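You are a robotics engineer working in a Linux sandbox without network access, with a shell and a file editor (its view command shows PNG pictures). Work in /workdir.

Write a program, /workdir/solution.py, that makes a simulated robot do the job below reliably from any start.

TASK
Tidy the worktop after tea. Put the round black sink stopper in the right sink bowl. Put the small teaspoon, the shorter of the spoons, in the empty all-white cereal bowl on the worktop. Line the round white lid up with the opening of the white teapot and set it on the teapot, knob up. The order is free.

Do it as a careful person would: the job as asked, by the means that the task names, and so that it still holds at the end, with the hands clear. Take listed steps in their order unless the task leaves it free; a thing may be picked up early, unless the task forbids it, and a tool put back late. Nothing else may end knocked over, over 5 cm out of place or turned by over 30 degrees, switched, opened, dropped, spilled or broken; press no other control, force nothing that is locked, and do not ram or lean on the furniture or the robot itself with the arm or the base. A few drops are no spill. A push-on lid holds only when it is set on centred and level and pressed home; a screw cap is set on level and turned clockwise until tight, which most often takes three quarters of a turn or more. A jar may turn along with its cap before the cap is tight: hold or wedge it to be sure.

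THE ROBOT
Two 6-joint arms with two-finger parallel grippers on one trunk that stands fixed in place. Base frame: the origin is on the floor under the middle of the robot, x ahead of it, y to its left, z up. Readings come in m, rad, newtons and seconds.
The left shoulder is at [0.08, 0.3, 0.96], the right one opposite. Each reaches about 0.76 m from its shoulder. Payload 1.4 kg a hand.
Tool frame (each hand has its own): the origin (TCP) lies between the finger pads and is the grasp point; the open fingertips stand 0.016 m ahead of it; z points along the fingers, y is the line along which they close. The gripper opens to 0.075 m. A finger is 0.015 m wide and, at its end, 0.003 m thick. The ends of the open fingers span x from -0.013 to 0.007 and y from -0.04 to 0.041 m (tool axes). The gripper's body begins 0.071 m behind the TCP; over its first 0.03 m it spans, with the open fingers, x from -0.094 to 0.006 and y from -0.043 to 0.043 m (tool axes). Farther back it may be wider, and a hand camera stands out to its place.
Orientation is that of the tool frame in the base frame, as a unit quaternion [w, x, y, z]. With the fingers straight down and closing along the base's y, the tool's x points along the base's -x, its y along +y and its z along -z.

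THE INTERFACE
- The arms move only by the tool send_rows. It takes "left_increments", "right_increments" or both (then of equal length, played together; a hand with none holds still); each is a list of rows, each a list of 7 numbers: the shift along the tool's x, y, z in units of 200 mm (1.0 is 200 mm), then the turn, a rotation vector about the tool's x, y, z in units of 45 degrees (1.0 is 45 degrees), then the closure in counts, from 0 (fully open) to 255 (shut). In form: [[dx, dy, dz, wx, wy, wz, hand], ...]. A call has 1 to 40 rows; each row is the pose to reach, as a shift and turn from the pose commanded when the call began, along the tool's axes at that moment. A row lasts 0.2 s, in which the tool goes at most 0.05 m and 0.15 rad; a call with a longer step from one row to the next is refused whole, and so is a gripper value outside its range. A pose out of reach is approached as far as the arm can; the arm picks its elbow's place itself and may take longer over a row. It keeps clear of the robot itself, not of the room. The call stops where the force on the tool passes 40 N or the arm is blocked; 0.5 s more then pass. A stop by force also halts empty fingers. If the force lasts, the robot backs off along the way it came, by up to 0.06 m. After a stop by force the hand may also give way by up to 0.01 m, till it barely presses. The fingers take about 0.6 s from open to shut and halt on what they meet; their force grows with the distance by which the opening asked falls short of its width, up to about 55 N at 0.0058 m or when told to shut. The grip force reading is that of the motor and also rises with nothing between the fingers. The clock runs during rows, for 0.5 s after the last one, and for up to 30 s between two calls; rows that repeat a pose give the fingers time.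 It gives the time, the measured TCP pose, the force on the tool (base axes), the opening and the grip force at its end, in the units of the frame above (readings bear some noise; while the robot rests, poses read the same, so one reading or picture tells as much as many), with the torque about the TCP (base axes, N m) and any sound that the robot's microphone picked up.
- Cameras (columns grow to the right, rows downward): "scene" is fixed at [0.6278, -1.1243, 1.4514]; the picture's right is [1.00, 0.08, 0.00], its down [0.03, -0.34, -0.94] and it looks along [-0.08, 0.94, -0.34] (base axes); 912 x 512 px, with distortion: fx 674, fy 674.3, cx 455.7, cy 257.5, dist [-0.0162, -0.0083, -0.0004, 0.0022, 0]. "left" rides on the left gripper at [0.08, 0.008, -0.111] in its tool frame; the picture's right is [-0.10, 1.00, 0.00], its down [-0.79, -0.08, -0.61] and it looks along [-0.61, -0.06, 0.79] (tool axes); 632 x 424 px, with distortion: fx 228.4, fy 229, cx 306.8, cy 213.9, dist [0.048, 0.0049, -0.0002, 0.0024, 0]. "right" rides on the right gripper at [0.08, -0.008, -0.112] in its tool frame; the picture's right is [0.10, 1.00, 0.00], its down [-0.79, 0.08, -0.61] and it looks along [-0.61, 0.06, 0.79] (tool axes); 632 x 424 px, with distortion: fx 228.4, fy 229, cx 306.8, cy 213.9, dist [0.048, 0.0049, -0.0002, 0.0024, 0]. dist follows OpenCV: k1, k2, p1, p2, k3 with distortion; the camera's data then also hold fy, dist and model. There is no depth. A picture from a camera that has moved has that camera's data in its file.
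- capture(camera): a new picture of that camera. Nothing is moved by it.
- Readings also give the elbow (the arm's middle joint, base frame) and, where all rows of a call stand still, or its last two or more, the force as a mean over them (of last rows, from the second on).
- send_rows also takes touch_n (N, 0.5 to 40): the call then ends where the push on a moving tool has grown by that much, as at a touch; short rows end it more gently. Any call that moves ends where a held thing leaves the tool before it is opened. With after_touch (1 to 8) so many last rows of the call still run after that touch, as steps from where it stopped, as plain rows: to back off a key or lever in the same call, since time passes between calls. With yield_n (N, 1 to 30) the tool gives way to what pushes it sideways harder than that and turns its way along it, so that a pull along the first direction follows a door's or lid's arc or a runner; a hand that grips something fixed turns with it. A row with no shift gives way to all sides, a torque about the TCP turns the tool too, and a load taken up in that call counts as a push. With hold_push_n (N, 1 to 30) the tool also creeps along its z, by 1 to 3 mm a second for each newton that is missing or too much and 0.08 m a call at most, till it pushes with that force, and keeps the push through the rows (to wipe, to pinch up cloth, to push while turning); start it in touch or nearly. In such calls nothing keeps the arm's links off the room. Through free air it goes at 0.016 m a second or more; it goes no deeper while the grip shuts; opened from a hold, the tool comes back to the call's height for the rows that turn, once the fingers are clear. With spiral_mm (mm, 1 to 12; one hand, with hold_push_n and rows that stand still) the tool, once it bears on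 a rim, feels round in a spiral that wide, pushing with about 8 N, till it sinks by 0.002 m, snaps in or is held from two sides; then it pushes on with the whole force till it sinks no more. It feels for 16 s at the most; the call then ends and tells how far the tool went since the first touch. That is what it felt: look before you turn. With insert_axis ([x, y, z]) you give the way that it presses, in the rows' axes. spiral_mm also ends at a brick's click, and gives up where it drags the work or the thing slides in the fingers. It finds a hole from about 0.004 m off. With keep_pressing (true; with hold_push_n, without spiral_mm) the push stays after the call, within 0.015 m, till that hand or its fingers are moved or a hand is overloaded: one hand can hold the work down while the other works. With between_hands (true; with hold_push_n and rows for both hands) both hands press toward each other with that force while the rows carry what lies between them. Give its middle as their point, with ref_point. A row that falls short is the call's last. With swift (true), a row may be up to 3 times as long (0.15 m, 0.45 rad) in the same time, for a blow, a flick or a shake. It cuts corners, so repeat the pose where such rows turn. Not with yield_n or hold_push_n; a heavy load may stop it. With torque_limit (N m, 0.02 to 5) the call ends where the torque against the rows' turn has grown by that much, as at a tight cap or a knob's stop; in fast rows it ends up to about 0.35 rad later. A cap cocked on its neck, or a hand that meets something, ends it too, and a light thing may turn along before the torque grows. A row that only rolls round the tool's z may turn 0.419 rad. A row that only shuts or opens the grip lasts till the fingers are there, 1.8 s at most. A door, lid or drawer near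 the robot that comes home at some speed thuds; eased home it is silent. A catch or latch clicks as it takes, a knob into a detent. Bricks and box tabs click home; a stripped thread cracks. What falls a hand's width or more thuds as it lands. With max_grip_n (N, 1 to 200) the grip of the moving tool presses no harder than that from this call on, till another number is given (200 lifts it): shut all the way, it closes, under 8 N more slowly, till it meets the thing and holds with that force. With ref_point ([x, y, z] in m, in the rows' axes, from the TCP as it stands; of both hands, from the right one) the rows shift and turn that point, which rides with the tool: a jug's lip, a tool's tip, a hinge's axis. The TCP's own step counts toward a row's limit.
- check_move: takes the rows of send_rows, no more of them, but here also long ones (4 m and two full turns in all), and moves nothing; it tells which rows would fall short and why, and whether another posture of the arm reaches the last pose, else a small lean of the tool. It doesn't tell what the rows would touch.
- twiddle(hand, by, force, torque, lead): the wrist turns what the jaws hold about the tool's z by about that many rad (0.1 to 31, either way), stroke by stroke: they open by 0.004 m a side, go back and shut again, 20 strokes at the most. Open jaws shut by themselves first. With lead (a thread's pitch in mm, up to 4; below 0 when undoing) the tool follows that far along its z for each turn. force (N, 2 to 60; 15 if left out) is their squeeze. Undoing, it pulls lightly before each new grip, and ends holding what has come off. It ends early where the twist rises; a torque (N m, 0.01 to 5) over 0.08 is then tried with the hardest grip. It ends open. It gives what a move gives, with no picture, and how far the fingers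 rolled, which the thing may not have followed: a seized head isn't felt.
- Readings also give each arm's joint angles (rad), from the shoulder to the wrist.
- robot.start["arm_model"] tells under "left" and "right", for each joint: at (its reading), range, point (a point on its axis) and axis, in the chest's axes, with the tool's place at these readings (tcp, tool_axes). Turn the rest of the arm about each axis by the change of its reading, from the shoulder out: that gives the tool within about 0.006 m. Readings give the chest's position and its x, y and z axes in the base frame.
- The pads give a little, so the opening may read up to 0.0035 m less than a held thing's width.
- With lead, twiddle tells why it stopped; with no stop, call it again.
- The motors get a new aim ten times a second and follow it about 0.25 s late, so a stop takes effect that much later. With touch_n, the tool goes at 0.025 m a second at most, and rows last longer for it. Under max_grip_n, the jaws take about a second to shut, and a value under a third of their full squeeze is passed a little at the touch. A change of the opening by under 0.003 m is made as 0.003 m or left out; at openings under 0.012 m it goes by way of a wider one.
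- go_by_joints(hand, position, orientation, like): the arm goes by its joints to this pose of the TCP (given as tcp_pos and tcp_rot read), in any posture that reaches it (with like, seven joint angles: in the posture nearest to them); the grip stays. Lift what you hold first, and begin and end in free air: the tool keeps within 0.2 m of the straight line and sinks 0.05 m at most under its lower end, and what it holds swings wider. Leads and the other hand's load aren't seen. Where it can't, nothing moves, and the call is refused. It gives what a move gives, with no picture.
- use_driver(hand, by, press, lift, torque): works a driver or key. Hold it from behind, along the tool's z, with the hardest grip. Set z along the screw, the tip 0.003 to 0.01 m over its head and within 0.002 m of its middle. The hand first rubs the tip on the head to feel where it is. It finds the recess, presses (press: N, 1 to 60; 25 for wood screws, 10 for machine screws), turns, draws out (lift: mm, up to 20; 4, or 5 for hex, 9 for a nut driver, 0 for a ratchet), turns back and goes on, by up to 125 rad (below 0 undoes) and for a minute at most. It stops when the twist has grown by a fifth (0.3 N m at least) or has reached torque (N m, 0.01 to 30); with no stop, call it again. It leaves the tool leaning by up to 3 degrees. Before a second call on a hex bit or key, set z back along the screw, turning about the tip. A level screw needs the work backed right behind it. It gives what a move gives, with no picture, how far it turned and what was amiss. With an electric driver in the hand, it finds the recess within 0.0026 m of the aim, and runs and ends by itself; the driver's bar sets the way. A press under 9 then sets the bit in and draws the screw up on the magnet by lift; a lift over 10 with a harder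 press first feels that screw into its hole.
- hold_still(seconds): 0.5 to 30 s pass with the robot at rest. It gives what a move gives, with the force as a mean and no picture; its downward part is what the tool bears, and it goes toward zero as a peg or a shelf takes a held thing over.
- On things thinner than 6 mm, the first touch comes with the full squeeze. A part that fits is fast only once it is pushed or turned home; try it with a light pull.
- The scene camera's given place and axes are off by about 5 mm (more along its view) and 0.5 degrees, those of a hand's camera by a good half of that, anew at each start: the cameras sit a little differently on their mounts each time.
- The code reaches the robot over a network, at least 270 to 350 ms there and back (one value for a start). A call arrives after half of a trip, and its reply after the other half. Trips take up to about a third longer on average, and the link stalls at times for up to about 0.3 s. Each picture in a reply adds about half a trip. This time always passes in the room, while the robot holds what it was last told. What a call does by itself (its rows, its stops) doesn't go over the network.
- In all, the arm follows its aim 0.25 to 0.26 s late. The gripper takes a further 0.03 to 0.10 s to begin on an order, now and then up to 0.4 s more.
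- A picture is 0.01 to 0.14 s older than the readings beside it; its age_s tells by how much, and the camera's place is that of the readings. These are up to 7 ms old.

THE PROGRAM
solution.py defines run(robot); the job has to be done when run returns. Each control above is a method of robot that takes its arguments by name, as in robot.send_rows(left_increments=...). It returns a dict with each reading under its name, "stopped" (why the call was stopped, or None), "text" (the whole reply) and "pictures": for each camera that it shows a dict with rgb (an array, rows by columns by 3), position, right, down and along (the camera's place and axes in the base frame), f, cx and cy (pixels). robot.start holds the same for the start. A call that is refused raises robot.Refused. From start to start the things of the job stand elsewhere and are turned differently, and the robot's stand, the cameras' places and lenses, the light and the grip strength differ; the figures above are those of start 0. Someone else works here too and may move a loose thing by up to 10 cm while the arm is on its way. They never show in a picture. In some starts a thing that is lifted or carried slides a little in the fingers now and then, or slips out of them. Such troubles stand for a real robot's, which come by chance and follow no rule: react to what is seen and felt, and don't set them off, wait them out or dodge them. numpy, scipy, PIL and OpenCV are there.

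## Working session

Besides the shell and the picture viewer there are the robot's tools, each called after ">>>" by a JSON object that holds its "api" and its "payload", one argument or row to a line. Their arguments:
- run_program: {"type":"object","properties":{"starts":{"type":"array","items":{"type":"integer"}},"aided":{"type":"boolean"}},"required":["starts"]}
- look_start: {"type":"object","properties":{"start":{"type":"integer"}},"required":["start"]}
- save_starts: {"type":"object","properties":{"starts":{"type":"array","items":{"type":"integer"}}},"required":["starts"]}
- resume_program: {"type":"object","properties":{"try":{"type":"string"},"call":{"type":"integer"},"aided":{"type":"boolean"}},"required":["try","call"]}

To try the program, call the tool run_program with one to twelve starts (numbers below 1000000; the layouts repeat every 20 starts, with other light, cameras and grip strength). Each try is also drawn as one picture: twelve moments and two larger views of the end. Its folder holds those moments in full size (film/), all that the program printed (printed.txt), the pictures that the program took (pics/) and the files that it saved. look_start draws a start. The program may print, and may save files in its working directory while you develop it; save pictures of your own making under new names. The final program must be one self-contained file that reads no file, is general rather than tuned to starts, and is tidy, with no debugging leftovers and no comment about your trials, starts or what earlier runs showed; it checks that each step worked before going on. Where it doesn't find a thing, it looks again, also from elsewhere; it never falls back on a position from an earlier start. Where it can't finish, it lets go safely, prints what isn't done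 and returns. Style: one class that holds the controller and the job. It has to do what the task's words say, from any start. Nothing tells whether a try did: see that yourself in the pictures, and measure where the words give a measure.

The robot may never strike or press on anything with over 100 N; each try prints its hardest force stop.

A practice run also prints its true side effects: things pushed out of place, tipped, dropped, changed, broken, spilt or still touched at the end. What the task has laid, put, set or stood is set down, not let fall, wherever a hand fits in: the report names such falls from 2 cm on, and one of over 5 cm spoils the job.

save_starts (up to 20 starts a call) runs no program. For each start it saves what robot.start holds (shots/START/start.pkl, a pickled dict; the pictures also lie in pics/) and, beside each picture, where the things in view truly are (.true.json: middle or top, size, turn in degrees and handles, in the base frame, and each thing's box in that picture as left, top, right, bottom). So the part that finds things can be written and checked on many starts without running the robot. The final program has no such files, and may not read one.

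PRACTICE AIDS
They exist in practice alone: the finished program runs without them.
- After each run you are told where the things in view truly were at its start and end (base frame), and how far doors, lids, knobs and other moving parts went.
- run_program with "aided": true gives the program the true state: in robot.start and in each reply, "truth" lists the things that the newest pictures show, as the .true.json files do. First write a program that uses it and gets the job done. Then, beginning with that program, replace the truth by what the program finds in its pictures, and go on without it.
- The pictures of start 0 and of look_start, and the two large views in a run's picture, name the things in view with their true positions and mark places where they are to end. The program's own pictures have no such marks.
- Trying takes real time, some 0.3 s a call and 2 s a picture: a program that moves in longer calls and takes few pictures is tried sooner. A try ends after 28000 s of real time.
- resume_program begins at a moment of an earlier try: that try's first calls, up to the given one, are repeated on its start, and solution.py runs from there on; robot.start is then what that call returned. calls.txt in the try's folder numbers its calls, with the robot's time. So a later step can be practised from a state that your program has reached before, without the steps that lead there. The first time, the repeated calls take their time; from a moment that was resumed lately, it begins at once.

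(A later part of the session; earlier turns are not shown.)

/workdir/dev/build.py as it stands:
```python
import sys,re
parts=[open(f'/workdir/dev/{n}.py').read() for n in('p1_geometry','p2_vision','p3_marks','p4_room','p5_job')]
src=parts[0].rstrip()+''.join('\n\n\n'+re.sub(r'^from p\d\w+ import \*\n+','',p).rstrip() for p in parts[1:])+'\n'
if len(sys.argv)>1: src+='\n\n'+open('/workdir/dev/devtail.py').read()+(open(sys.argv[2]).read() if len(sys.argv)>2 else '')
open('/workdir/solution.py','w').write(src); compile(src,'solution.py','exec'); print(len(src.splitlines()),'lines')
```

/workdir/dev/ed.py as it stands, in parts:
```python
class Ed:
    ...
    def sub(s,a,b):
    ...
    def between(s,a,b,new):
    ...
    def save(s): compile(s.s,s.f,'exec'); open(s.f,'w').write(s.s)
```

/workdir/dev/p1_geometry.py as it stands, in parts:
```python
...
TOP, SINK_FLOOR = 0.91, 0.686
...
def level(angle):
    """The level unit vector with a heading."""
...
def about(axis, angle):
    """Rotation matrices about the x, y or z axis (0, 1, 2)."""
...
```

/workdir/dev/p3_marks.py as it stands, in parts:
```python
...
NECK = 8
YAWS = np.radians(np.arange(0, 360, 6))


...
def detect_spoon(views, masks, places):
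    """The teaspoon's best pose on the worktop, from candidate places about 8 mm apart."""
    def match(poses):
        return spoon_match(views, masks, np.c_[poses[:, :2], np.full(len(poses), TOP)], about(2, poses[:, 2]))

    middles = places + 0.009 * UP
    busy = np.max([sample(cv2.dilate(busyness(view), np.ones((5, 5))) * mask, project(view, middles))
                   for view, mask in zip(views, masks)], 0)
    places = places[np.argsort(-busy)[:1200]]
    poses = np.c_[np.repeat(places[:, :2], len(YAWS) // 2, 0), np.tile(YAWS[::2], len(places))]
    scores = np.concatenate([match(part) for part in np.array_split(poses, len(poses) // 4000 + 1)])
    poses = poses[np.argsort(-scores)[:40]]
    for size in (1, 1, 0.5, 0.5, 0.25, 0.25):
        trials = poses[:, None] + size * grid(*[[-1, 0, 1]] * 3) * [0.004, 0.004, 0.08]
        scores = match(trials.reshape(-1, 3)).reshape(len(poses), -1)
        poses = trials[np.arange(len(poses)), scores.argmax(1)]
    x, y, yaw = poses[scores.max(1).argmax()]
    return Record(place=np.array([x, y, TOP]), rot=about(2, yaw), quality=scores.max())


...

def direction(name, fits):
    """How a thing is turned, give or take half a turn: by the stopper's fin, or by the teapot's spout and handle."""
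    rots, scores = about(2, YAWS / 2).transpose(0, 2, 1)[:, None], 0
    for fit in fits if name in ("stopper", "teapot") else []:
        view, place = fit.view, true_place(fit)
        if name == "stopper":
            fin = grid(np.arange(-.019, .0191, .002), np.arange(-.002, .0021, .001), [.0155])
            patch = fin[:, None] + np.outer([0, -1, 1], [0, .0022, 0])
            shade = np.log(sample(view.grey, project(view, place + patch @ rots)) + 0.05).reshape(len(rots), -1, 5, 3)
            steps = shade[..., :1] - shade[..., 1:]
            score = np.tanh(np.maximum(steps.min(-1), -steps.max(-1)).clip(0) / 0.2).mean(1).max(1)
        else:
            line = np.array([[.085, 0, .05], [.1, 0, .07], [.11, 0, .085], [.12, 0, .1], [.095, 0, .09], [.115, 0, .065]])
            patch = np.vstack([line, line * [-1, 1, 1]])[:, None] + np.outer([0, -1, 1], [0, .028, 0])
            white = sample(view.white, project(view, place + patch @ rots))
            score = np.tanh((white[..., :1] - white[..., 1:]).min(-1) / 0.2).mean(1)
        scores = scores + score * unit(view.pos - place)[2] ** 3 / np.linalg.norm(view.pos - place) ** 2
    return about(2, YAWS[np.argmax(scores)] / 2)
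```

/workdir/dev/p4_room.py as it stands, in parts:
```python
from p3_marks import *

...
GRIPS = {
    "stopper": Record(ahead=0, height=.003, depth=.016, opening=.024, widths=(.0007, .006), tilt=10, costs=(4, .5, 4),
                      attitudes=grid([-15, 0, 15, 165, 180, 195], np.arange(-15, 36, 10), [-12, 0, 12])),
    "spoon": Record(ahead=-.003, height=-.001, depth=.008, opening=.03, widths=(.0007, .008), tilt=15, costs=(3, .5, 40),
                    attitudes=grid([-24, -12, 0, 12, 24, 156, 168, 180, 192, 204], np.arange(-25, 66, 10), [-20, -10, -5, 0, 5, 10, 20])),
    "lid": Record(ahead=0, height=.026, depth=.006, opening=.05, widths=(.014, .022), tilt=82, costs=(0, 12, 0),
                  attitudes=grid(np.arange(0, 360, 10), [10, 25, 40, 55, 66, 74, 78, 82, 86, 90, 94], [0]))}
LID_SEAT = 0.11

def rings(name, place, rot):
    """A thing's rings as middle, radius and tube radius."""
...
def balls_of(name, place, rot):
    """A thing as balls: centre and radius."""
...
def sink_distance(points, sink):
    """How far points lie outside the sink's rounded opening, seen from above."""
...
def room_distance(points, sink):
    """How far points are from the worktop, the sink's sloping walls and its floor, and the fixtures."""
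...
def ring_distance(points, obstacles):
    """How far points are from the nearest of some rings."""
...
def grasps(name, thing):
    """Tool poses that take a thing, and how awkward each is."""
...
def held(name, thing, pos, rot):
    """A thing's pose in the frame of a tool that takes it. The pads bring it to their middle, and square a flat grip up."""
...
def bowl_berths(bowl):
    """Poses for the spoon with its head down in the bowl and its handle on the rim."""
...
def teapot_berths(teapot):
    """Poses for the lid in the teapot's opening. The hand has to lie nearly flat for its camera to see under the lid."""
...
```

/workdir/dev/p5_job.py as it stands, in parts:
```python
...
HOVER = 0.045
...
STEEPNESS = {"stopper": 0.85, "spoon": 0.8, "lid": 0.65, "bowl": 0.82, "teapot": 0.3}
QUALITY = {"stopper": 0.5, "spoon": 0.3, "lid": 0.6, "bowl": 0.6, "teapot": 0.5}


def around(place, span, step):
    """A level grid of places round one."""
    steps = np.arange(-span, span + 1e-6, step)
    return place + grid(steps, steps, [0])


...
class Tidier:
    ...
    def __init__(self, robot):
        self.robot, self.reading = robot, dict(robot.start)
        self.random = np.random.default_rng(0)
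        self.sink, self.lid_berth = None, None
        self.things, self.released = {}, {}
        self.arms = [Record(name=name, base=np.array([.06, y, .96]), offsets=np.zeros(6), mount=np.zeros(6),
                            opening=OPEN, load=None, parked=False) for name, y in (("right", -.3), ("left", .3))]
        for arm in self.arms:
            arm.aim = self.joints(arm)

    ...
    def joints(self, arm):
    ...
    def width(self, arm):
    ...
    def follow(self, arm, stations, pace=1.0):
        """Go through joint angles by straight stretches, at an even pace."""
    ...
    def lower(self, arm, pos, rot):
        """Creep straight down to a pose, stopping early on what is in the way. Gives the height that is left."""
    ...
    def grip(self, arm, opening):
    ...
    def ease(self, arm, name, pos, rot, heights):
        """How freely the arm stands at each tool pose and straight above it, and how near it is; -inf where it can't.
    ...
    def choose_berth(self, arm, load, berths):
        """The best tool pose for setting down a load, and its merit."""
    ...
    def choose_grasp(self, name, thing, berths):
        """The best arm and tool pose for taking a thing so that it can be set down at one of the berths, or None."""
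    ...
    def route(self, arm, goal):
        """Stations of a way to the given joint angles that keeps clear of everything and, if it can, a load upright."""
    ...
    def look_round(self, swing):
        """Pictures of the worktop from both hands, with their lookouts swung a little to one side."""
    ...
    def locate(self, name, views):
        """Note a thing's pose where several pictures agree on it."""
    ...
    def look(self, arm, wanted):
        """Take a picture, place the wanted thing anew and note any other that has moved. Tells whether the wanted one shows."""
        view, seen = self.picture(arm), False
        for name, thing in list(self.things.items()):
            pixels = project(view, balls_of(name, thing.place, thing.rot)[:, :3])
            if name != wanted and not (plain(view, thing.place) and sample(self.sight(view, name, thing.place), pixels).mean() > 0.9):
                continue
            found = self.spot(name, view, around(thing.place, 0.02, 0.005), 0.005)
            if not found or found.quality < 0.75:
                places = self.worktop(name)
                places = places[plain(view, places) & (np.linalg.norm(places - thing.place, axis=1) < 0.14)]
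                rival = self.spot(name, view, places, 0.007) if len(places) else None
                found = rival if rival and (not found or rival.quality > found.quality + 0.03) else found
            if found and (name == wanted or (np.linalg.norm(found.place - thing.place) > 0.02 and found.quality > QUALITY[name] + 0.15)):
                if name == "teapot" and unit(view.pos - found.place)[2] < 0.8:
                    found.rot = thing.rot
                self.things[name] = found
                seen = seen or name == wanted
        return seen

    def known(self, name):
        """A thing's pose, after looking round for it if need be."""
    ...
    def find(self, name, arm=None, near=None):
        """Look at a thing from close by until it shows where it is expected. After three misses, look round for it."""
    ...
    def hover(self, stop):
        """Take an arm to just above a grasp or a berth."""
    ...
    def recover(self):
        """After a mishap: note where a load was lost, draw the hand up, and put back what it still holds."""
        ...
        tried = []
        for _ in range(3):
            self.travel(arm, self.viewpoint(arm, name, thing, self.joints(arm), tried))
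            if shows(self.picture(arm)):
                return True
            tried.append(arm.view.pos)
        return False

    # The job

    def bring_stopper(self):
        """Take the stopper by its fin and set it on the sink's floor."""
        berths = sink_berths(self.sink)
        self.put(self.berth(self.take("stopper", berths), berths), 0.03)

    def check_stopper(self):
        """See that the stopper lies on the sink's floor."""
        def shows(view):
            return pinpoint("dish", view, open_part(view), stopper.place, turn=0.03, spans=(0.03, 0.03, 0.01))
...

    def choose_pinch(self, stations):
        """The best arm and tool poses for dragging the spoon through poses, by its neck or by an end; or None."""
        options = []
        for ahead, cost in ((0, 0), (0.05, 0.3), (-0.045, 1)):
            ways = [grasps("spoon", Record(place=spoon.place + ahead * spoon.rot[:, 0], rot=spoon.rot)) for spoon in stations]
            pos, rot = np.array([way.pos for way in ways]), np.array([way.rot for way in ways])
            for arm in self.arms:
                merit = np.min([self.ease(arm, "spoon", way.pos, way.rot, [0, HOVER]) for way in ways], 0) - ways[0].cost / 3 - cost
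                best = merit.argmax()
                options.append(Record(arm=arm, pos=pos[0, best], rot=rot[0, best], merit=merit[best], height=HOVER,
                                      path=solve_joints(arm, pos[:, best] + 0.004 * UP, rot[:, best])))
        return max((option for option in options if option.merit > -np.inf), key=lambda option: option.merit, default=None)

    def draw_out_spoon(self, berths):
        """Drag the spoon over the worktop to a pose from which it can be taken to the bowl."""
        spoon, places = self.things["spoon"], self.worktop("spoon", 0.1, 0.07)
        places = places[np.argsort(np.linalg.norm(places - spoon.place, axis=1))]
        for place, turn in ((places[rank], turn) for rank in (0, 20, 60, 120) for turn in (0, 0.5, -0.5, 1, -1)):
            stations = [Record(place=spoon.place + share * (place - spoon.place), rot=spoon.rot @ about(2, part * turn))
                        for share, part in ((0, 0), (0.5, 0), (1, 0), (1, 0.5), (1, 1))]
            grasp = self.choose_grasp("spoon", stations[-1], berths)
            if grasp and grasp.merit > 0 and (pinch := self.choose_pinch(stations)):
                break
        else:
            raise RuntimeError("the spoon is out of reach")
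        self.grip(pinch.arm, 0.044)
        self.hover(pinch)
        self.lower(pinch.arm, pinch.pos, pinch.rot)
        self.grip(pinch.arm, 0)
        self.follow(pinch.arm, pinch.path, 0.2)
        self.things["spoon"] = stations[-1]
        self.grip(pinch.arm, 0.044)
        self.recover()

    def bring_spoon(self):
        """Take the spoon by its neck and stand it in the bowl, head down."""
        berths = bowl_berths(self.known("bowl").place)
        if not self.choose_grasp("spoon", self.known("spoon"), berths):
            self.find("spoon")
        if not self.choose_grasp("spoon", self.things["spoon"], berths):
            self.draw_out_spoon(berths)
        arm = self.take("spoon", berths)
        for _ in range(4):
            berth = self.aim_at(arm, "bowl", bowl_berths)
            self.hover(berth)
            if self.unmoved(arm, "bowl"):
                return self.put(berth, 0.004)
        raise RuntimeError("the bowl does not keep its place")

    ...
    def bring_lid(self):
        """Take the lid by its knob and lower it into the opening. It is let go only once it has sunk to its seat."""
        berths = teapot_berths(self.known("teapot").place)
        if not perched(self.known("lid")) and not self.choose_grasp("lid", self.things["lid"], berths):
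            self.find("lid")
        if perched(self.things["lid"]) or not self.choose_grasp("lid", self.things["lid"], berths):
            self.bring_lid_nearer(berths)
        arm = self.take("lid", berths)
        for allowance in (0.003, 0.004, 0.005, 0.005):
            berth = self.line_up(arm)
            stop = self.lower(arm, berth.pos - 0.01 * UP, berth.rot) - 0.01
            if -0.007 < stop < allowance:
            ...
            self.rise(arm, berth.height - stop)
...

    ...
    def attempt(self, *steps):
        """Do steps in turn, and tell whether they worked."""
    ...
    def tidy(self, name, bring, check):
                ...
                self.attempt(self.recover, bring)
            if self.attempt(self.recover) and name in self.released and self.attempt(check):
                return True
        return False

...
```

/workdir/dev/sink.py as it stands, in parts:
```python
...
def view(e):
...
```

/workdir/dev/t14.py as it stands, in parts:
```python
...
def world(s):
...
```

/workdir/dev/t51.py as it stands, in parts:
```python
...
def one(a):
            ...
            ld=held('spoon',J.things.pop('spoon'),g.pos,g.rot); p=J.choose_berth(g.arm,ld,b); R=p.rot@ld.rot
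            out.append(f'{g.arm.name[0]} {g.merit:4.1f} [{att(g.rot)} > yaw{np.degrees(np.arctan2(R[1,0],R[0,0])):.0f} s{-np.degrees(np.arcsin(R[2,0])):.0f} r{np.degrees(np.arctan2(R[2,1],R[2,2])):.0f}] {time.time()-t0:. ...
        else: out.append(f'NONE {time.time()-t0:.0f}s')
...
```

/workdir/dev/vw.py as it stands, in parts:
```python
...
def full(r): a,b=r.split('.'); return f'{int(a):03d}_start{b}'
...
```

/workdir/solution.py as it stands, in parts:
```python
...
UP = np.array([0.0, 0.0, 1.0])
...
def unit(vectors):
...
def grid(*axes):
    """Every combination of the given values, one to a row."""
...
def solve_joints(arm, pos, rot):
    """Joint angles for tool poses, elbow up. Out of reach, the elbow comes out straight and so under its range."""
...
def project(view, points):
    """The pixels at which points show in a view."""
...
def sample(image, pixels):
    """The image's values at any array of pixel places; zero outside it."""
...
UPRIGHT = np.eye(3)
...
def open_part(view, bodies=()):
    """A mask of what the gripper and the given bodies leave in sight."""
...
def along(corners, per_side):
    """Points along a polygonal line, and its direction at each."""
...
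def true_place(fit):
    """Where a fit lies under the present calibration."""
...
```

```bash
cd /workdir/dev; cat > t62.py <<'E'
from t14 import *
from multiprocessing import Pool
def moved(s,name,k):
    rng=np.random.default_rng([s,k])
    while True:
        J=world(s); th=J.things[name]; p=th.place+rng.uniform(.04,.1)*level(rng.uniform(-1.2,1.2)); r=th.rot@about(2,rng.uniform(-.3,.3))
        bl=balls_of(name,p,r); oth=np.vstack([rings(n,t.place,t.rot) for n,t in J.things.items() if n!=name])
        if (ring_distance(bl[:,:3],oth)-bl[:,3]).min()<.01 or sink_distance(p,J.sink)<.045: continue
        if name=='bowl' and abs(room_distance(np.c_[bl[:,:2],0*bl[:,0]+TOP+.02],J.sink)-.02).max()>.015: continue
        J.things[name]=Record(place=p,rot=r); return J
def one(a):
    s,k=a; J=moved(s,'bowl',k); b=bowl_berths(J.things['bowl'].place); J.things.pop('stopper'); sp=J.things['spoon']
    d=f"{s} bowl {J.things['bowl'].place[:2].round(3)} spoon {sp.place[:2].round(2)} yaw {np.degrees(np.arctan2(sp.rot[1,0],sp.rot[0,0])):.0f}"
    if J.choose_grasp('spoon',sp,b): return '.',d
    for f in('grip','hover','lower','follow','recover','put','take_back','rise'): setattr(J,f,lambda *a:None)
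    try: J.draw_out_spoon(b); return 'd',d
    except RuntimeError: pass
    ok=[y for y in range(0,360,30) if J.choose_grasp('spoon',Record(place=np.array([J.sink[0]-.22,sp.place[1],TOP]),rot=about(2,np.radians(y))),b)]
    return 'X',d+f' feasible yaws {ok}'
if __name__=='__main__':
    R=Pool(2).map(one,[(s,k) for s in range(20) for k in range(5)],1); print(''.join(r for r,_ in R))
    for r,d in R:
        if r!='.': print(r,d)
E
time timeout 570 python t62.py
```

```text
XXXXX.....XdXXX................XdXd...X...........................dd.d...............d.Xd......XXX.X
X 0 bowl [ 0.747 -0.159] spoon [ 0.53 -0.21] yaw -73 feasible yaws []
X 0 bowl [ 0.743 -0.175] spoon [ 0.53 -0.21] yaw -73 feasible yaws []
X 0 bowl [ 0.764 -0.157] spoon [ 0.53 -0.21] yaw -73 feasible yaws []
X 0 bowl [ 0.75  -0.162] spoon [ 0.53 -0.21] yaw -73 feasible yaws []
X 0 bowl [ 0.742 -0.167] spoon [ 0.53 -0.21] yaw -73 feasible yaws []
X 2 bowl [ 0.759 -0.235] spoon [ 0.53 -0.29] yaw 86 feasible yaws []
d 2 bowl [ 0.738 -0.259] spoon [ 0.53 -0.29] yaw 86
X 2 bowl [ 0.77  -0.247] spoon [ 0.53 -0.29] yaw 86 feasible yaws []
X 2 bowl [ 0.749 -0.254] spoon [ 0.53 -0.29] yaw 86 feasible yaws [120, 150, 180, 210, 240]
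X 2 bowl [ 0.759 -0.252] spoon [ 0.53 -0.29] yaw 86 feasible yaws []
X 6 bowl [ 0.76  -0.223] spoon [ 0.47 -0.26] yaw -74 feasible yaws []
d 6 bowl [ 0.744 -0.328] spoon [ 0.47 -0.26] yaw -74
X 6 bowl [ 0.751 -0.289] spoon [ 0.47 -0.26] yaw -74 feasible yaws [120, 150, 180, 210, 240, 270]
d 6 bowl [ 0.744 -0.268] spoon [ 0.47 -0.26] yaw -74
X 7 bowl [ 0.745 -0.158] spoon [ 0.49 -0.26] yaw -145 feasible yaws []
d 13 bowl [ 0.715 -0.17 ] spoon [ 0.46 -0.19] yaw 5
d 13 bowl [ 0.72  -0.162] spoon [ 0.46 -0.19] yaw 5
d 13 bowl [ 0.709 -0.179] spoon [ 0.46 -0.19] yaw 5
d 17 bowl [ 0.741 -0.321] spoon [ 0.52 -0.23] yaw 89
X 17 bowl [ 0.751 -0.227] spoon [ 0.52 -0.23] yaw 89 feasible yaws []
d 17 bowl [ 0.742 -0.241] spoon [ 0.52 -0.23] yaw 89
X 19 bowl [ 0.734 -0.124] spoon [ 0.51 -0.17] yaw 172 feasible yaws []
X 19 bowl [ 0.761 -0.127] spoon [ 0.51 -0.17] yaw 172 feasible yaws []
X 19 bowl [ 0.757 -0.152] spoon [ 0.51 -0.17] yaw 172 feasible yaws []
X 19 bowl [ 0.76  -0.131] spoon [ 0.51 -0.17] yaw 172 feasible yaws []
real	3m22.373s
user	6m31.620s
sys	0m4.470s
```

```bash
cd /workdir/dev; cp p3_marks.py p3_v3.txt; cp p4_room.py p4_v3.txt; cp p5_job.py p5_v3.txt; cat ed.py; cat > e1.py <<'E'
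from ed import Ed
e=Ed('p3_marks')
e.sub('''YAWS = np.radians(np.arange(0, 360, 6))
''','''# The teapot's spout and handle: distance from its axis, height and radius along their middle lines.
LIMBS = [np.array([[-.091, .052, .017], [-.098, .063, .014], [-.104, .08, .0115], [-.111, .096, .0095], [-.121, .111, .008]]),
         np.c_[[[.072, .098], [.088, .099], [.104, .093], [.115, .079], [.116, .062], [.103, .044], [.082, .03]], np.full(7, .009)]]
YAWS = np.radians(np.arange(0, 360, 3))
''')
e.sub("poses = np.c_[np.repeat(places[:, :2], len(YAWS) // 2, 0), np.tile(YAWS[::2], len(places))]","poses = np.c_[np.repeat(places[:, :2], len(YAWS) // 4, 0), np.tile(YAWS[::4], len(places))]")
s=open('p3_marks.py').read(); e.save()
s=open('p3_marks.py').read(); i=s.index('def direction(')
s=s[:i]+'''def fin_match(view, place):
    """For each yaw, how well a thin line shows across the stopper's dish. Nearer and steeper views count for more."""
    fin = grid(np.arange(-.019, .0191, .002), np.arange(-.002, .0021, .001), [.0155])
    patch = fin[:, None] + np.outer([0, -1, 1], [0, .0022, 0])
    pixels = project(view, place + patch @ about(2, -YAWS)[:, None])
    shade = np.log(sample(view.grey, pixels) + 0.05).reshape(len(YAWS), -1, 5, 3)
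    steps = shade[..., :1] - shade[..., 1:]
    score = np.tanh(np.maximum(steps.min(-1), -steps.max(-1)).clip(0) / 0.2).mean(1).max(1)
    return score * unit(view.pos - place)[2] ** 3 / np.linalg.norm(view.pos - place) ** 2


def limb_match(view, place):
    """For each yaw, how well the edges of the teapot's spout and handle show: bright on dark, or either way before its body."""
    points, ways = np.concatenate([along(limb, 3) for limb in LIMBS], 1)
    plane = about(2, -YAWS)[:, ::2]
    core = place + points[:, :2] @ plane
    sight, to_body = unit(view.pos - core), place + 0.06 * UP - core
    offsets = np.multiply.outer([-1, 1], points[:, 2] + [[-.0025], [.0025]])
    pixels = project(view, core + offsets[:, :, None, :, None] * unit(np.cross(ways[:, :2] @ plane, sight)))
    inner, outer = sample(view.white, pixels).swapaxes(0, 1)
    edges = np.tanh((inner - outer) / (0.3 * (abs(inner) + abs(outer)) + 0.02))
    in_line = np.linalg.norm(np.cross(to_body, sight), axis=-1) < 0.068
    edges = np.where(in_line, abs(edges) * ((to_body * sight).sum(-1) < 0), edges)
    return (edges.mean(0) * sample(open_part(view), pixels).min((0, 1))).mean(-1)


def direction(name, fits):
    """How a thing is turned: the stopper by its fin, the teapot by its spout and handle."""
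    match = {"stopper": fin_match, "teapot": limb_match}.get(name)
    return about(2, YAWS[np.argmax(sum(match(fit.view, true_place(fit)) for fit in fits))]) if match else UPRIGHT
'''
open('p3_marks.py','w').write(s)

e=Ed('p4_room')
e.sub('''[10, 25, 40, 55, 66, 74, 78, 82, 86, 90, 94], [0]))}
''','''[10, 25, 40, 55, 66, 74, 78, 82, 86, 90, 94], [0])),
    "bowl": Record(ahead=.071, height=.05, depth=.005, opening=.044, tilt=45, costs=(0, 1.5, 0),
                   attitudes=np.array([[90 * side, tilt, 14 * side] for side in (-1, 1) for tilt in range(30, 61, 6)])),
    "teapot": Record(ahead=-.108, height=.066, depth=.002, opening=.072, tilt=55, costs=(30, 1.5, 0),
                     attitudes=grid([-10, 0, 10], np.arange(35, 76, 8), [0]))}
# To slide a thing, its grip may be shifted along it or turned round it, at some cost.
PINCHES = {"spoon": [(0, 0, 0), (.05, 0, .3), (-.045, 0, 1)], "bowl": grid([0], np.arange(0, 6.2, np.pi / 12), [0]),
           "teapot": grid([0], [0, np.pi], [0])}
''')
e.save()

e=Ed('p5_job')
e.sub('''QUALITY = {"stopper": 0.5,''','''QUALITY = {"stopper": 0.5,''')
e.sub('''

def around(place, span, step):''','''# How far from an arm's base the bowl and the teapot can be served, and how near they are drawn if they stand farther off.
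FARTHEST, NEAR = {"bowl": 0.67, "teapot": 0.748}, {"bowl": 0.65, "teapot": 0.72}


def around(place, span, step):''')
e.sub("self.things, self.released = {}, {}","self.things, self.released, self.homes = {}, {}, {}")
e.sub('''                if name == "teapot" and unit(view.pos - found.place)[2] < 0.8:
''','''                if name == "teapot":
''')
e.between('''    def choose_pinch(self, stations):''','''    def draw_out_spoon''','')
e.between('''            grasp = self.choose_grasp("spoon", stations[-1], berths)''','''    def bring_spoon''','''            grasp = self.choose_grasp("spoon", stations[-1], berths)
            if grasp and grasp.merit > 0 and (pinch := self.choose_pinch("spoon", stations)):
                return self.drag("spoon", pinch, stations)
        raise RuntimeError("the spoon is out of reach")

''')
e.sub('''        berths = bowl_berths(self.known("bowl").place)
        if not self.choose_grasp("spoon", self.known("spoon"), berths):
            self.find("spoon")
''','''        if not self.choose_grasp("spoon", self.known("spoon"), bowl_berths(self.known("bowl").place)):
            self.find("spoon")
            self.draw_nearer("bowl")
        berths = bowl_berths(self.things["bowl"].place)
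''')
e.sub('''        berths = teapot_berths(self.known("teapot").place)
        if not perched''','''        self.draw_nearer("teapot")
        berths = teapot_berths(self.things["teapot"].place)
        if not perched''')
e.sub('''    # The job

''','''    # Sliding

    def relocate(self, name, thing):
        """Note a thing's new pose, and take along what has been put in it or on it."""
        for load in self.released.values():
            if np.linalg.norm((load.place - self.things[name].place)[:2]) < 0.06:
                load.place = load.place + thing.place - self.things[name].place
        self.things[name] = thing

    def choose_pinch(self, name, stations):
        """The best arm and tool poses for dragging a thing through poses, the first of which is its present one; or None."""
        options = []
        for arm, (ahead, turn, cost) in ((arm, pinch) for arm in self.arms for pinch in PINCHES[name]):
            ways, merit = [], np.inf
            for thing in stations[::-1]:
                self.relocate(name, thing)
                ways.insert(0, grasps(name, Record(place=thing.place + ahead * thing.rot[:, 0], rot=thing.rot @ about(2, turn))))
                merit = np.minimum(merit, self.ease(arm, name, ways[0].pos, ways[0].rot, [0, HOVER]) - ways[0].cost / 3 - cost)
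            pos, rot = (np.array([vars(way)[field][merit.argmax()] for way in ways]) for field in ("pos", "rot"))
            options.append(Record(arm=arm, pos=pos[0], rot=rot[0], merit=merit.max(), height=HOVER,
                                  path=solve_joints(arm, pos + 0.004 * UP, rot)))
        return max((option for option in options if option.merit > -np.inf), key=lambda option: option.merit, default=None)

    def drag(self, name, pinch, stations):
        """Pinch a thing, slide it over the worktop through poses, and let go of it."""
        arm, opening = pinch.arm, max(GRIPS[name].opening, 0.044)
        self.grip(arm, opening)
        self.hover(pinch)
        if self.lower(arm, pinch.pos, pinch.rot) > 0.008:
            raise RuntimeError(f"the fingers met something above the {name}")
        try:
            self.grip(arm, 0)
            if self.width(arm) < 0.0007:
                raise RuntimeError(f"the fingers missed the {name}")
            self.follow(arm, pinch.path, 0.2)
        finally:
            self.relocate(name, stations[np.linalg.norm(pinch.path - self.joints(arm), axis=1).argmin()])
            self.grip(arm, opening)
        self.recover()

    def slide(self, name, places):
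        """Slide the bowl by its rim, or the teapot by its spout or handle, to the first of some places with a free way."""
        thing = self.things[name]
        balls = balls_of(name, 0, thing.rot)
        others = np.vstack([rings(key, other.place, other.rot) for key, other in self.things.items() if key != name] + [np.empty((0, 5))])
        for place in places:
            way = np.linspace(thing.place, place, 5)
            room = np.minimum((ring_distance(way[:, None] + balls[:, :3], others) - balls[:, 3]).min(1), sink_distance(way, self.sink) - 0.045)
            stations = [Record(place=place, rot=thing.rot) for place in way]
            if room.min() > min(room[[0, -1]].min() - 0.002, 0.01) and (pinch := self.choose_pinch(name, stations)):
                return self.drag(name, pinch, stations)
        raise RuntimeError(f"there is no way to slide the {name}")

    def draw_nearer(self, name):
        """If the bowl or the teapot stands too far off, slide it toward the robot and note where it stood."""
        def span(places):
            return np.min([np.linalg.norm((places - arm.base)[..., :2], axis=-1) for arm in self.arms], 0)

        if span(self.known(name).place) > FARTHEST[name]:
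            if name == "teapot":
                self.locate(name, self.look_round(self.random.uniform(-0.1, 0.1)))
            self.find(name)
            place = self.things[name].place
            self.homes.setdefault(name, place)
            places = around(place, 0.14, 0.01)
            self.slide(name, sorted(places[span(places) < NEAR[name]], key=lambda near: np.linalg.norm(near - place))[:60])

    def put_back(self, name):
        """Slide a thing that was drawn nearer back to where it stood. Tells whether it is there."""
        def there():
            return name in self.things and np.linalg.norm((self.things[name].place - self.homes[name])[:2]) < 0.03

        for _ in range(3):
            if not there():
                self.attempt(self.recover, lambda: self.slide(name, [self.homes[name]]))
        return there()

    # The job

''')
e.sub('''            self.attempt(self.recover)
            for arm in self.arms:''','''            left += [f"the {name} is not back in its place" for name in self.homes if not self.put_back(name)]
            self.attempt(self.recover)
            for arm in self.arms:''')
e.save()
E
python e1.py && python build.py dev && awk 'length>140{print FILENAME": "FNR": "length}' p[1-5]_*.py; awk '{if(length>m)m=length}END{print m}' ../solution_clean_v3.py; cp ../solution_clean_v3.py ../solution.py; grep -n "def draw_out_spoon" -B3 -A26 p5_job.py
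```

```text
class Ed:
    def __init__(s,f): s.f=f'/workdir/dev/{f}.py'; s.s=open(s.f).read()
    def sub(s,a,b):
        assert s.s.count(a)==1,(s.s.count(a),a); s.s=s.s.replace(a,b); return s
    def between(s,a,b,new):
        i=s.s.index(a); j=s.s.index(b,i) if b else len(s.s); s.s=s.s[:i]+new+s.s[j:]; return s
    def save(s): compile(s.s,s.f,'exec'); open(s.f,'w').write(s.s)
1546 lines
p5_job.py: 612: 143
p5_old.py: 311: 142
p5_old.py: 639: 143
139
657-            self.take_back("stopper")
658-            raise RuntimeError("the stopper does not show in the sink")
659-
660:    def draw_out_spoon(self, berths):
661-        """Drag the spoon over the worktop to a pose from which it can be taken to the bowl."""
662-        spoon, places = self.things["spoon"], self.worktop("spoon", 0.1, 0.07)
663-        places = places[np.argsort(np.linalg.norm(places - spoon.place, axis=1))]
664-        for place, turn in ((places[rank], turn) for rank in (0, 20, 60, 120) for turn in (0, 0.5, -0.5, 1, -1)):
665-            stations = [Record(place=spoon.place + share * (place - spoon.place), rot=spoon.rot @ about(2, part * turn))
666-                        for share, part in ((0, 0), (0.5, 0), (1, 0), (1, 0.5), (1, 1))]
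667-            grasp = self.choose_grasp("spoon", stations[-1], berths)
668-            if grasp and grasp.merit > 0 and (pinch := self.choose_pinch("spoon", stations)):
669-                return self.drag("spoon", pinch, stations)
670-        raise RuntimeError("the spoon is out of reach")
671-
672-    def bring_spoon(self):
673-        """Take the spoon by its neck and stand it in the bowl, head down."""
674-        if not self.choose_grasp("spoon", self.known("spoon"), bowl_berths(self.known("bowl").place)):
675-            self.find("spoon")
676-            self.draw_nearer("bowl")
677-        berths = bowl_berths(self.things["bowl"].place)
678-        if not self.choose_grasp("spoon", self.things["spoon"], berths):
679-            self.draw_out_spoon(berths)
680-        arm = self.take("spoon", berths)
681-        for _ in range(4):
682-            berth = self.aim_at(arm, "bowl", bowl_berths)
683-            self.hover(berth)
684-            if self.unmoved(arm, "bowl"):
685-                return self.put(berth, 0.004)
686-        raise RuntimeError("the bowl does not keep its place")
```

```bash
cd /workdir/dev; python - <<'E'
from ed import Ed
e=Ed('p5_job')
e.between('''    def slide(self, name, places):''','''    def draw_nearer''','''    def slide(self, name, places):
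        """Slide the bowl by its rim, or the teapot by its spout or handle, to the first of some places with a free way."""
        def room(way):
            gaps = ring_distance(way[:, None] + balls[:, :3], np.vstack(others + [np.empty((0, 5))])) - balls[:, 3]
            return min(gaps.min(), sink_distance(way, self.sink).min() - 0.045)

        thing, balls = self.things[name], balls_of(name, 0, self.things[name].rot)
        others = [rings(key, other.place, other.rot) for key, other in self.things.items() if key != name]
        needed = min(room(np.array([thing.place, self.homes[name]])) - 0.002, 0.01)
        for way in (np.linspace(thing.place, place, 5) for place in places):
            stations = [Record(place=place, rot=thing.rot) for place in way]
            if room(way) > needed and (pinch := self.choose_pinch(name, stations)):
                return self.drag(name, pinch, stations)
        raise RuntimeError(f"there is no way to slide the {name}")

''').save()
E
cat > t63.py <<'E'
from vw import *
import collections
R=pickle.load(open('t58.pkl','rb')); G=collections.defaultdict(list)
for r in R:
    v=r.fit.view; v.grey=v.grey.astype(np.float32); v.white=v.white.astype(np.float32)
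    if r.i<8: G[r.run].append(r)
print([round((np.degrees(np.arctan2(*direction('teapot',[r.fit for r in g])[1::-1,0])-g[0].yaw)+180)%360-180) for g in G.values()])
E
python t63.py
cat > t64.py <<'E'
# far bowl / far teapot: plan the whole thing offline
from t62 import *
def one(a):
    name,s,k=a; rng=np.random.default_rng([s,k,1]); J=moved(s,name,k); J.things.pop('stopper'); th=J.things[name]; log=[]; t0=time.time()
    load={'bowl':'spoon','teapot':'lid'}[name]
    if name=='teapot': J.things.pop('spoon')
    def drag(n,p,st): log.append(f'{n[:3]}:{p.arm.name[0]} {att(p.rot)} m{p.merit:.1f} {np.linalg.norm(st[-1].place-st[0].place)*100:.0f}cm'); J.route(p.arm,solve_joints(p.arm,p.pos+HOVER*UP,p.rot)); J.relocate(n,st[-1])
    def take(n,b):
        g=J.choose_grasp(n,J.things[n],b)
        if not g: raise RuntimeError('no grasp')
        ld=held(n,J.things.pop(n),g.pos,g.rot); be=J.choose_berth(g.arm,ld,b); J.released[n]=Record(place=be.pos+be.rot@ld.place,rot=be.rot@ld.rot); log.append(f'{n[:3]} m{g.merit:.1f}')
        if b.least_tilt>0 or n=='spoon': raise StopIteration
    J.drag=drag; J.take=take; J.berth=lambda *a:None
    for f in('find','locate','look_round','put','recover'): setattr(J,f,lambda *a:None)
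    res='.'
    try: getattr(J,'bring_'+load)()
    except StopIteration: pass
    except RuntimeError as e: res='X'; log.append(str(e))
    if J.homes:
        if res=='.': res='s'
        if not J.put_back(name): res='B'
    return res,f'{s} {th.place[:2].round(3)} y{np.degrees(np.arctan2(th.rot[1,0],th.rot[0,0])):.0f} '+' | '.join(log)+f' {time.time()-t0:.0f}s'
if __name__=='__main__':
    R=Pool(2).map(one,[(sys.argv[1],s,k) for s in range(20) for k in range(int(sys.argv[2]))],1); print(''.join(r for r,_ in R))
    for r,d in R:
        if r!='.': print(r,d)
E
time timeout 500 python t64.py teapot 3
```

```text
[0, 0, 0, 0, 0, 0, 1, 0, -1, 0, 0, -1, 0, 0, 0, 1, 1, 0, -1, 0, 0, 0, -1, 0, 0, 0, 0, 0, -1, 1, 0, 0, 0, 1]
.s......s...sss.ssXsX.....s...sss..s....sss.ss.......s......
s 0 [0.793 0.003] y10 tea:r h20 t67 l0 m0.7 7cm | lid m3.3 | tea:r h20 t67 l0 m0.7 7cm 1s
s 2 [ 0.774 -0.058] y-174 tea:r h6 t67 l0 m1.8 4cm | lid m3.2 | tea:r h6 t67 l0 m1.8 4cm 1s
s 4 [ 0.797 -0.007] y16 tea:r h16 t67 l0 m1.3 8cm | lid m2.4 | tea:r h16 t67 l0 m1.3 8cm 1s
s 4 [ 0.798 -0.026] y-12 tea:l h-2 t75 l0 m0.4 7cm | lid m3.3 | tea:l h-12 t75 l0 m0.7 7cm 1s
s 4 [0.767 0.029] y-12 tea:l h-12 t67 l0 m1.6 4cm | lid m3.2 | tea:l h-12 t67 l0 m1.8 4cm 1s
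s 5 [ 0.787 -0.016] y7 tea:r h7 t67 l0 m1.5 6cm | lid m3.1 | tea:r h7 t67 l0 m1.5 6cm 1s
s 5 [ 0.754 -0.019] y3 tea:r h3 t67 l0 m1.7 3cm | lid m3.3 | tea:r h3 t67 l0 m1.8 3cm 1s
X 6 [ 0.811 -0.054] y-17 there is no way to slide the teapot 1s
s 6 [ 0.814 -0.005] y-19 tea:l h-29 t75 l0 m0.2 9cm | lid m3.3 | tea:l h-19 t75 l0 m0.7 9cm 1s
X 6 [ 0.799 -0.11 ] y-22 there is no way to slide the teapot 0s
s 8 [0.764 0.005] y-4 tea:l h-4 t67 l0 m1.8 4cm | lid m3.2 | tea:l h-4 t67 l0 m1.8 4cm 1s
s 10 [ 0.809 -0.124] y-173 tea:r h7 t67 l0 m0.2 5cm | lid m1.5 | tea:r h7 t67 l0 m0.2 5cm 1s
s 10 [ 0.775 -0.033] y-171 tea:r h9 t67 l0 m1.8 4cm | lid m3.2 | tea:r h9 t67 l0 m1.8 4cm 1s
s 10 [ 0.785 -0.035] y-168 tea:r h12 t67 l0 m1.8 5cm | lid m3.1 | tea:r h12 t67 l0 m1.8 5cm 1s
s 11 [ 0.791 -0.083] y3 tea:r h3 t67 l0 m1.8 4cm | lid m2.4 | tea:r h3 t67 l0 m1.8 4cm 1s
s 13 [ 0.757 -0.008] y-4 tea:l h-4 t67 l0 m1.8 4cm | lid m3.2 | tea:l h-4 t67 l0 m1.8 4cm 1s
s 13 [0.773 0.046] y-13 tea:l h-13 t67 l0 m1.8 4cm | lid m3.0 | tea:l h-13 t67 l0 m1.8 4cm 1s
s 14 [ 0.757 -0.015] y172 tea:l h-8 t67 l0 m1.8 4cm | lid m3.4 | tea:l h-8 t67 l0 m1.8 4cm 1s
s 14 [ 0.749 -0.004] y161 tea:l h-19 t59 l0 m1.8 3cm | lid m3.3 | tea:l h-19 t59 l0 m1.8 3cm 1s
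s 15 [ 0.763 -0.027] y174 tea:l h-16 t67 l0 m1.5 4cm | lid m3.2 | tea:l h-16 t67 l0 m1.5 4cm 1s
s 17 [ 0.763 -0.014] y141 tea:l h-39 t67 l0 m1.8 4cm | lid m3.3 | tea:l h-39 t67 l0 m1.8 4cm 1s
real	0m14.394s
user	0m27.837s
sys	0m0.456s
```

```bash
cd /workdir/dev; python - <<'E'
from ed import Ed
Ed('p4_room').sub("attitudes=grid([-10, 0, 10], np.arange(35, 76, 8), [0]))}","attitudes=grid([-18, -9, 0, 9, 18], np.arange(35, 76, 8), [0]))}").sub("costs=(30, 1.5, 0)","costs=(60, 1.5, 0)").save()
e=Ed('p5_job')
e.between('''    def draw_nearer(self, name):''','''    def put_back''','''    def draw_nearer(self, name):
        """If the bowl or the teapot stands too far off, slide it toward the robot and note where it stood.

        The teapot goes lengthwise if it can, lest it swing round. Only a look round shows how it is turned."""
        def span(places):
            return np.min([np.linalg.norm((places - arm.base)[..., :2], axis=-1) for arm in self.arms], 0)

        def look_afresh():
            if name == "teapot":
                self.locate(name, self.look_round(self.random.uniform(-0.1, 0.1)))
            self.find(name)
            return self.things[name]

        if span(self.known(name).place) > FARTHEST[name]:
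            thing = look_afresh()
            self.homes.setdefault(name, thing.place)
            places = around(thing.place, 0.15, 0.01)
            places = places[span(places) < NEAR[name]]
            effort = np.linalg.norm((places - thing.place) @ thing.rot * [1, 4 if name == "teapot" else 1, 1], axis=1)
            self.slide(name, places[np.argsort(effort)[:60]])
            if span(look_afresh().place) > FARTHEST[name]:
                raise RuntimeError(f"the {name} has not come near enough")

''').save()
E
time timeout 500 python t64.py teapot 5 | cut -c1-150 | grep -v "^s.*m1.[5-9].*m1.[5-9]"; time timeout 500 python t64.py bowl 5
```

```text
.s.X........s.s....sssss..ssX.XssXs...s...sss.....sssXX..s........ss.ss.s..s...........s..........s.
s 0 [0.793 0.003] y10 tea:r h19 t67 l0 m0.4 8cm | lid m3.2 | tea:r h10 t75 l0 m0.7 8cm 1s
X 0 [0.751 0.02 ] y-15 the teapot is out of reach 3s
s 3 [ 0.807 -0.081] y-15 tea:r h-6 t75 l0 m0.2 7cm | lid m3.3 | tea:r h-6 t75 l0 m0.2 7cm 1s
s 4 [ 0.797 -0.007] y16 tea:r h16 t67 l0 m1.3 8cm | lid m2.9 | tea:r h16 t67 l0 m1.3 8cm 1s
s 4 [ 0.798 -0.026] y-12 tea:l h-30 t75 l0 m-1.8 9cm | lid m3.4 | tea:l h-12 t75 l0 m0.7 9cm 1s
s 4 [ 0.767 -0.053] y-13 tea:r h-4 t67 l0 m0.8 4cm | lid m3.4 | tea:r h-4 t67 l0 m1.1 4cm 1s
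X 5 [ 0.739 -0.083] y5 the teapot is out of reach 4s
X 6 [ 0.811 -0.054] y-17 there is no way to slide the teapot 1s
s 6 [ 0.814 -0.005] y-19 tea:l h-28 t75 l0 m0.2 10cm | lid m3.3 | tea:l h-19 t75 l0 m0.7 10cm 1s
s 6 [ 0.799 -0.11 ] y-22 tea:r h-4 t75 l0 m-1.6 5cm | lid m3.4 | tea:r h-13 t75 l0 m0.2 5cm 1s
X 6 [ 0.805 -0.071] y-27 there is no way to slide the teapot 1s
s 6 [ 0.798 -0.05 ] y-6 tea:r h12 t67 l0 m-0.6 7cm | lid m3.3 | tea:r h-6 t75 l0 m0.7 7cm 1s
s 8 [0.764 0.005] y-4 tea:l h-13 t67 l0 m1.3 5cm | lid m3.3 | tea:l h-4 t67 l0 m1.8 5cm 1s
s 8 [ 0.796 -0.028] y3 tea:r h12 t67 l0 m0.6 7cm | lid m3.2 | tea:r h12 t67 l0 m0.9 7cm 1s
s 8 [ 0.782 -0.009] y9 tea:r h18 t67 l0 m1.0 6cm | lid m3.0 | tea:r h9 t67 l0 m1.8 6cm 1s
s 10 [ 0.809 -0.124] y-173 tea:r h7 t67 l0 m0.2 5cm | lid m1.5 | tea:r h7 t67 l0 m0.2 5cm 1s
X 10 [ 0.81  -0.055] y161 there is no way to slide the teapot 1s
X 10 [ 0.761 -0.114] y-174 the teapot is out of reach 4s
s 13 [ 0.787 -0.033] y-2 tea:r h7 t67 l0 m1.0 7cm | lid m3.2 | tea:r h7 t67 l0 m1.0 7cm 1s
s 15 [ 0.763 -0.027] y174 tea:l h-15 t67 l0 m1.3 4cm | lid m3.4 | tea:l h-15 t67 l0 m1.3 4cm 1s
s 19 [0.765 0.037] y-180 tea:l h0 t67 l0 m1.4 4cm | lid m3.4 | tea:l h0 t67 l0 m1.8 4cm 1s
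ssXss.....ssXss................ssss...s............................s.................s.ss......sXX.X
s 0 [ 0.747 -0.159] y-100 bow:r h-25 t61 l14 m1.2 5cm | spo m1.9 | bow:r h-25 t61 l14 m1.2 5cm 1s
s 0 [ 0.743 -0.175] y-89 bow:r h-29 t61 l14 m1.7 5cm | spo m1.9 | bow:r h46 t61 l-14 m1.8 5cm 1s
X 0 [ 0.764 -0.157] y-107 there is no way to slide the bowl 9s
s 0 [ 0.75  -0.162] y-98 bow:r h-23 t61 l14 m0.6 6cm | spo m1.9 | bow:r h-23 t61 l14 m0.6 6cm 1s
s 0 [ 0.742 -0.167] y-86 bow:r h-26 t61 l14 m1.8 5cm | spo m1.9 | bow:r h-26 t61 l14 m1.8 5cm 1s
s 2 [ 0.759 -0.235] y-105 bow:r h-30 t61 l14 m1.1 6cm | spo m2.0 | bow:r h-30 t61 l14 m1.1 6cm 1s
s 2 [ 0.738 -0.259] y-104 bow:r h-14 t61 l14 m1.8 3cm | spo m2.0 1s
X 2 [ 0.77  -0.247] y-87 there is no way to slide the bowl 9s
s 2 [ 0.749 -0.254] y-102 bow:r h48 t61 l-14 m1.8 4cm | spo m2.0 | bow:r h-27 t61 l14 m1.8 4cm 1s
s 2 [ 0.759 -0.252] y-77 bow:r h43 t61 l-14 m1.1 5cm | spo m2.0 | bow:r h-32 t61 l14 m1.3 5cm 1s
s 6 [ 0.76  -0.223] y78 bow:r h-27 t61 l14 m0.7 6cm | spo m2.5 | bow:r h-27 t61 l14 m0.7 6cm 1s
s 6 [ 0.744 -0.328] y75 bow:r h-30 t61 l14 m1.8 4cm | spo m2.5 | bow:r h-30 t61 l14 m1.8 4cm 1s
s 6 [ 0.751 -0.289] y70 bow:r h-35 t61 l14 m1.8 5cm | spo m2.5 | bow:r h-35 t61 l14 m1.8 5cm 1s
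s 6 [ 0.744 -0.268] y91 bow:r h-29 t61 l14 m1.8 4cm | spo m2.5 | bow:r h-29 t61 l14 m1.8 4cm 1s
s 7 [ 0.745 -0.158] y8 bow:r h-22 t61 l14 m1.5 5cm | spo m2.7 | bow:r h-22 t61 l14 m1.5 5cm 3s
s 13 [ 0.72  -0.162] y167 bow:r h-13 t61 l14 m1.8 3cm | spo m-4.7 | bow:r h-13 t61 l14 m1.8 3cm 2s
s 17 [ 0.741 -0.321] y81 bow:r h-24 t61 l14 m1.8 4cm | spo m1.9 | bow:r h-24 t61 l14 m1.8 4cm 1s
s 17 [ 0.751 -0.227] y62 bow:r h47 t61 l-14 m1.8 5cm | spo m1.9 | bow:r h-28 t61 l14 m1.8 5cm 1s
s 17 [ 0.742 -0.241] y65 bow:r h-25 t61 l14 m1.8 4cm | spo m1.9 | bow:r h-25 t61 l14 m1.8 4cm 1s
s 19 [ 0.734 -0.124] y-98 bow:r h-23 t61 l14 m1.7 5cm | spo m2.8 | bow:r h-23 t61 l14 m1.7 5cm 2s
X 19 [ 0.761 -0.127] y-107 there is no way to slide the bowl 11s
X 19 [ 0.757 -0.152] y-79 there is no way to slide the bowl 13s
X 19 [ 0.76  -0.131] y-98 there is no way to slide the bowl 12s
real	0m28.571s
user	0m55.294s
sys	0m0.802s

real	1m11.426s
user	2m10.265s
sys	0m1.218s
```

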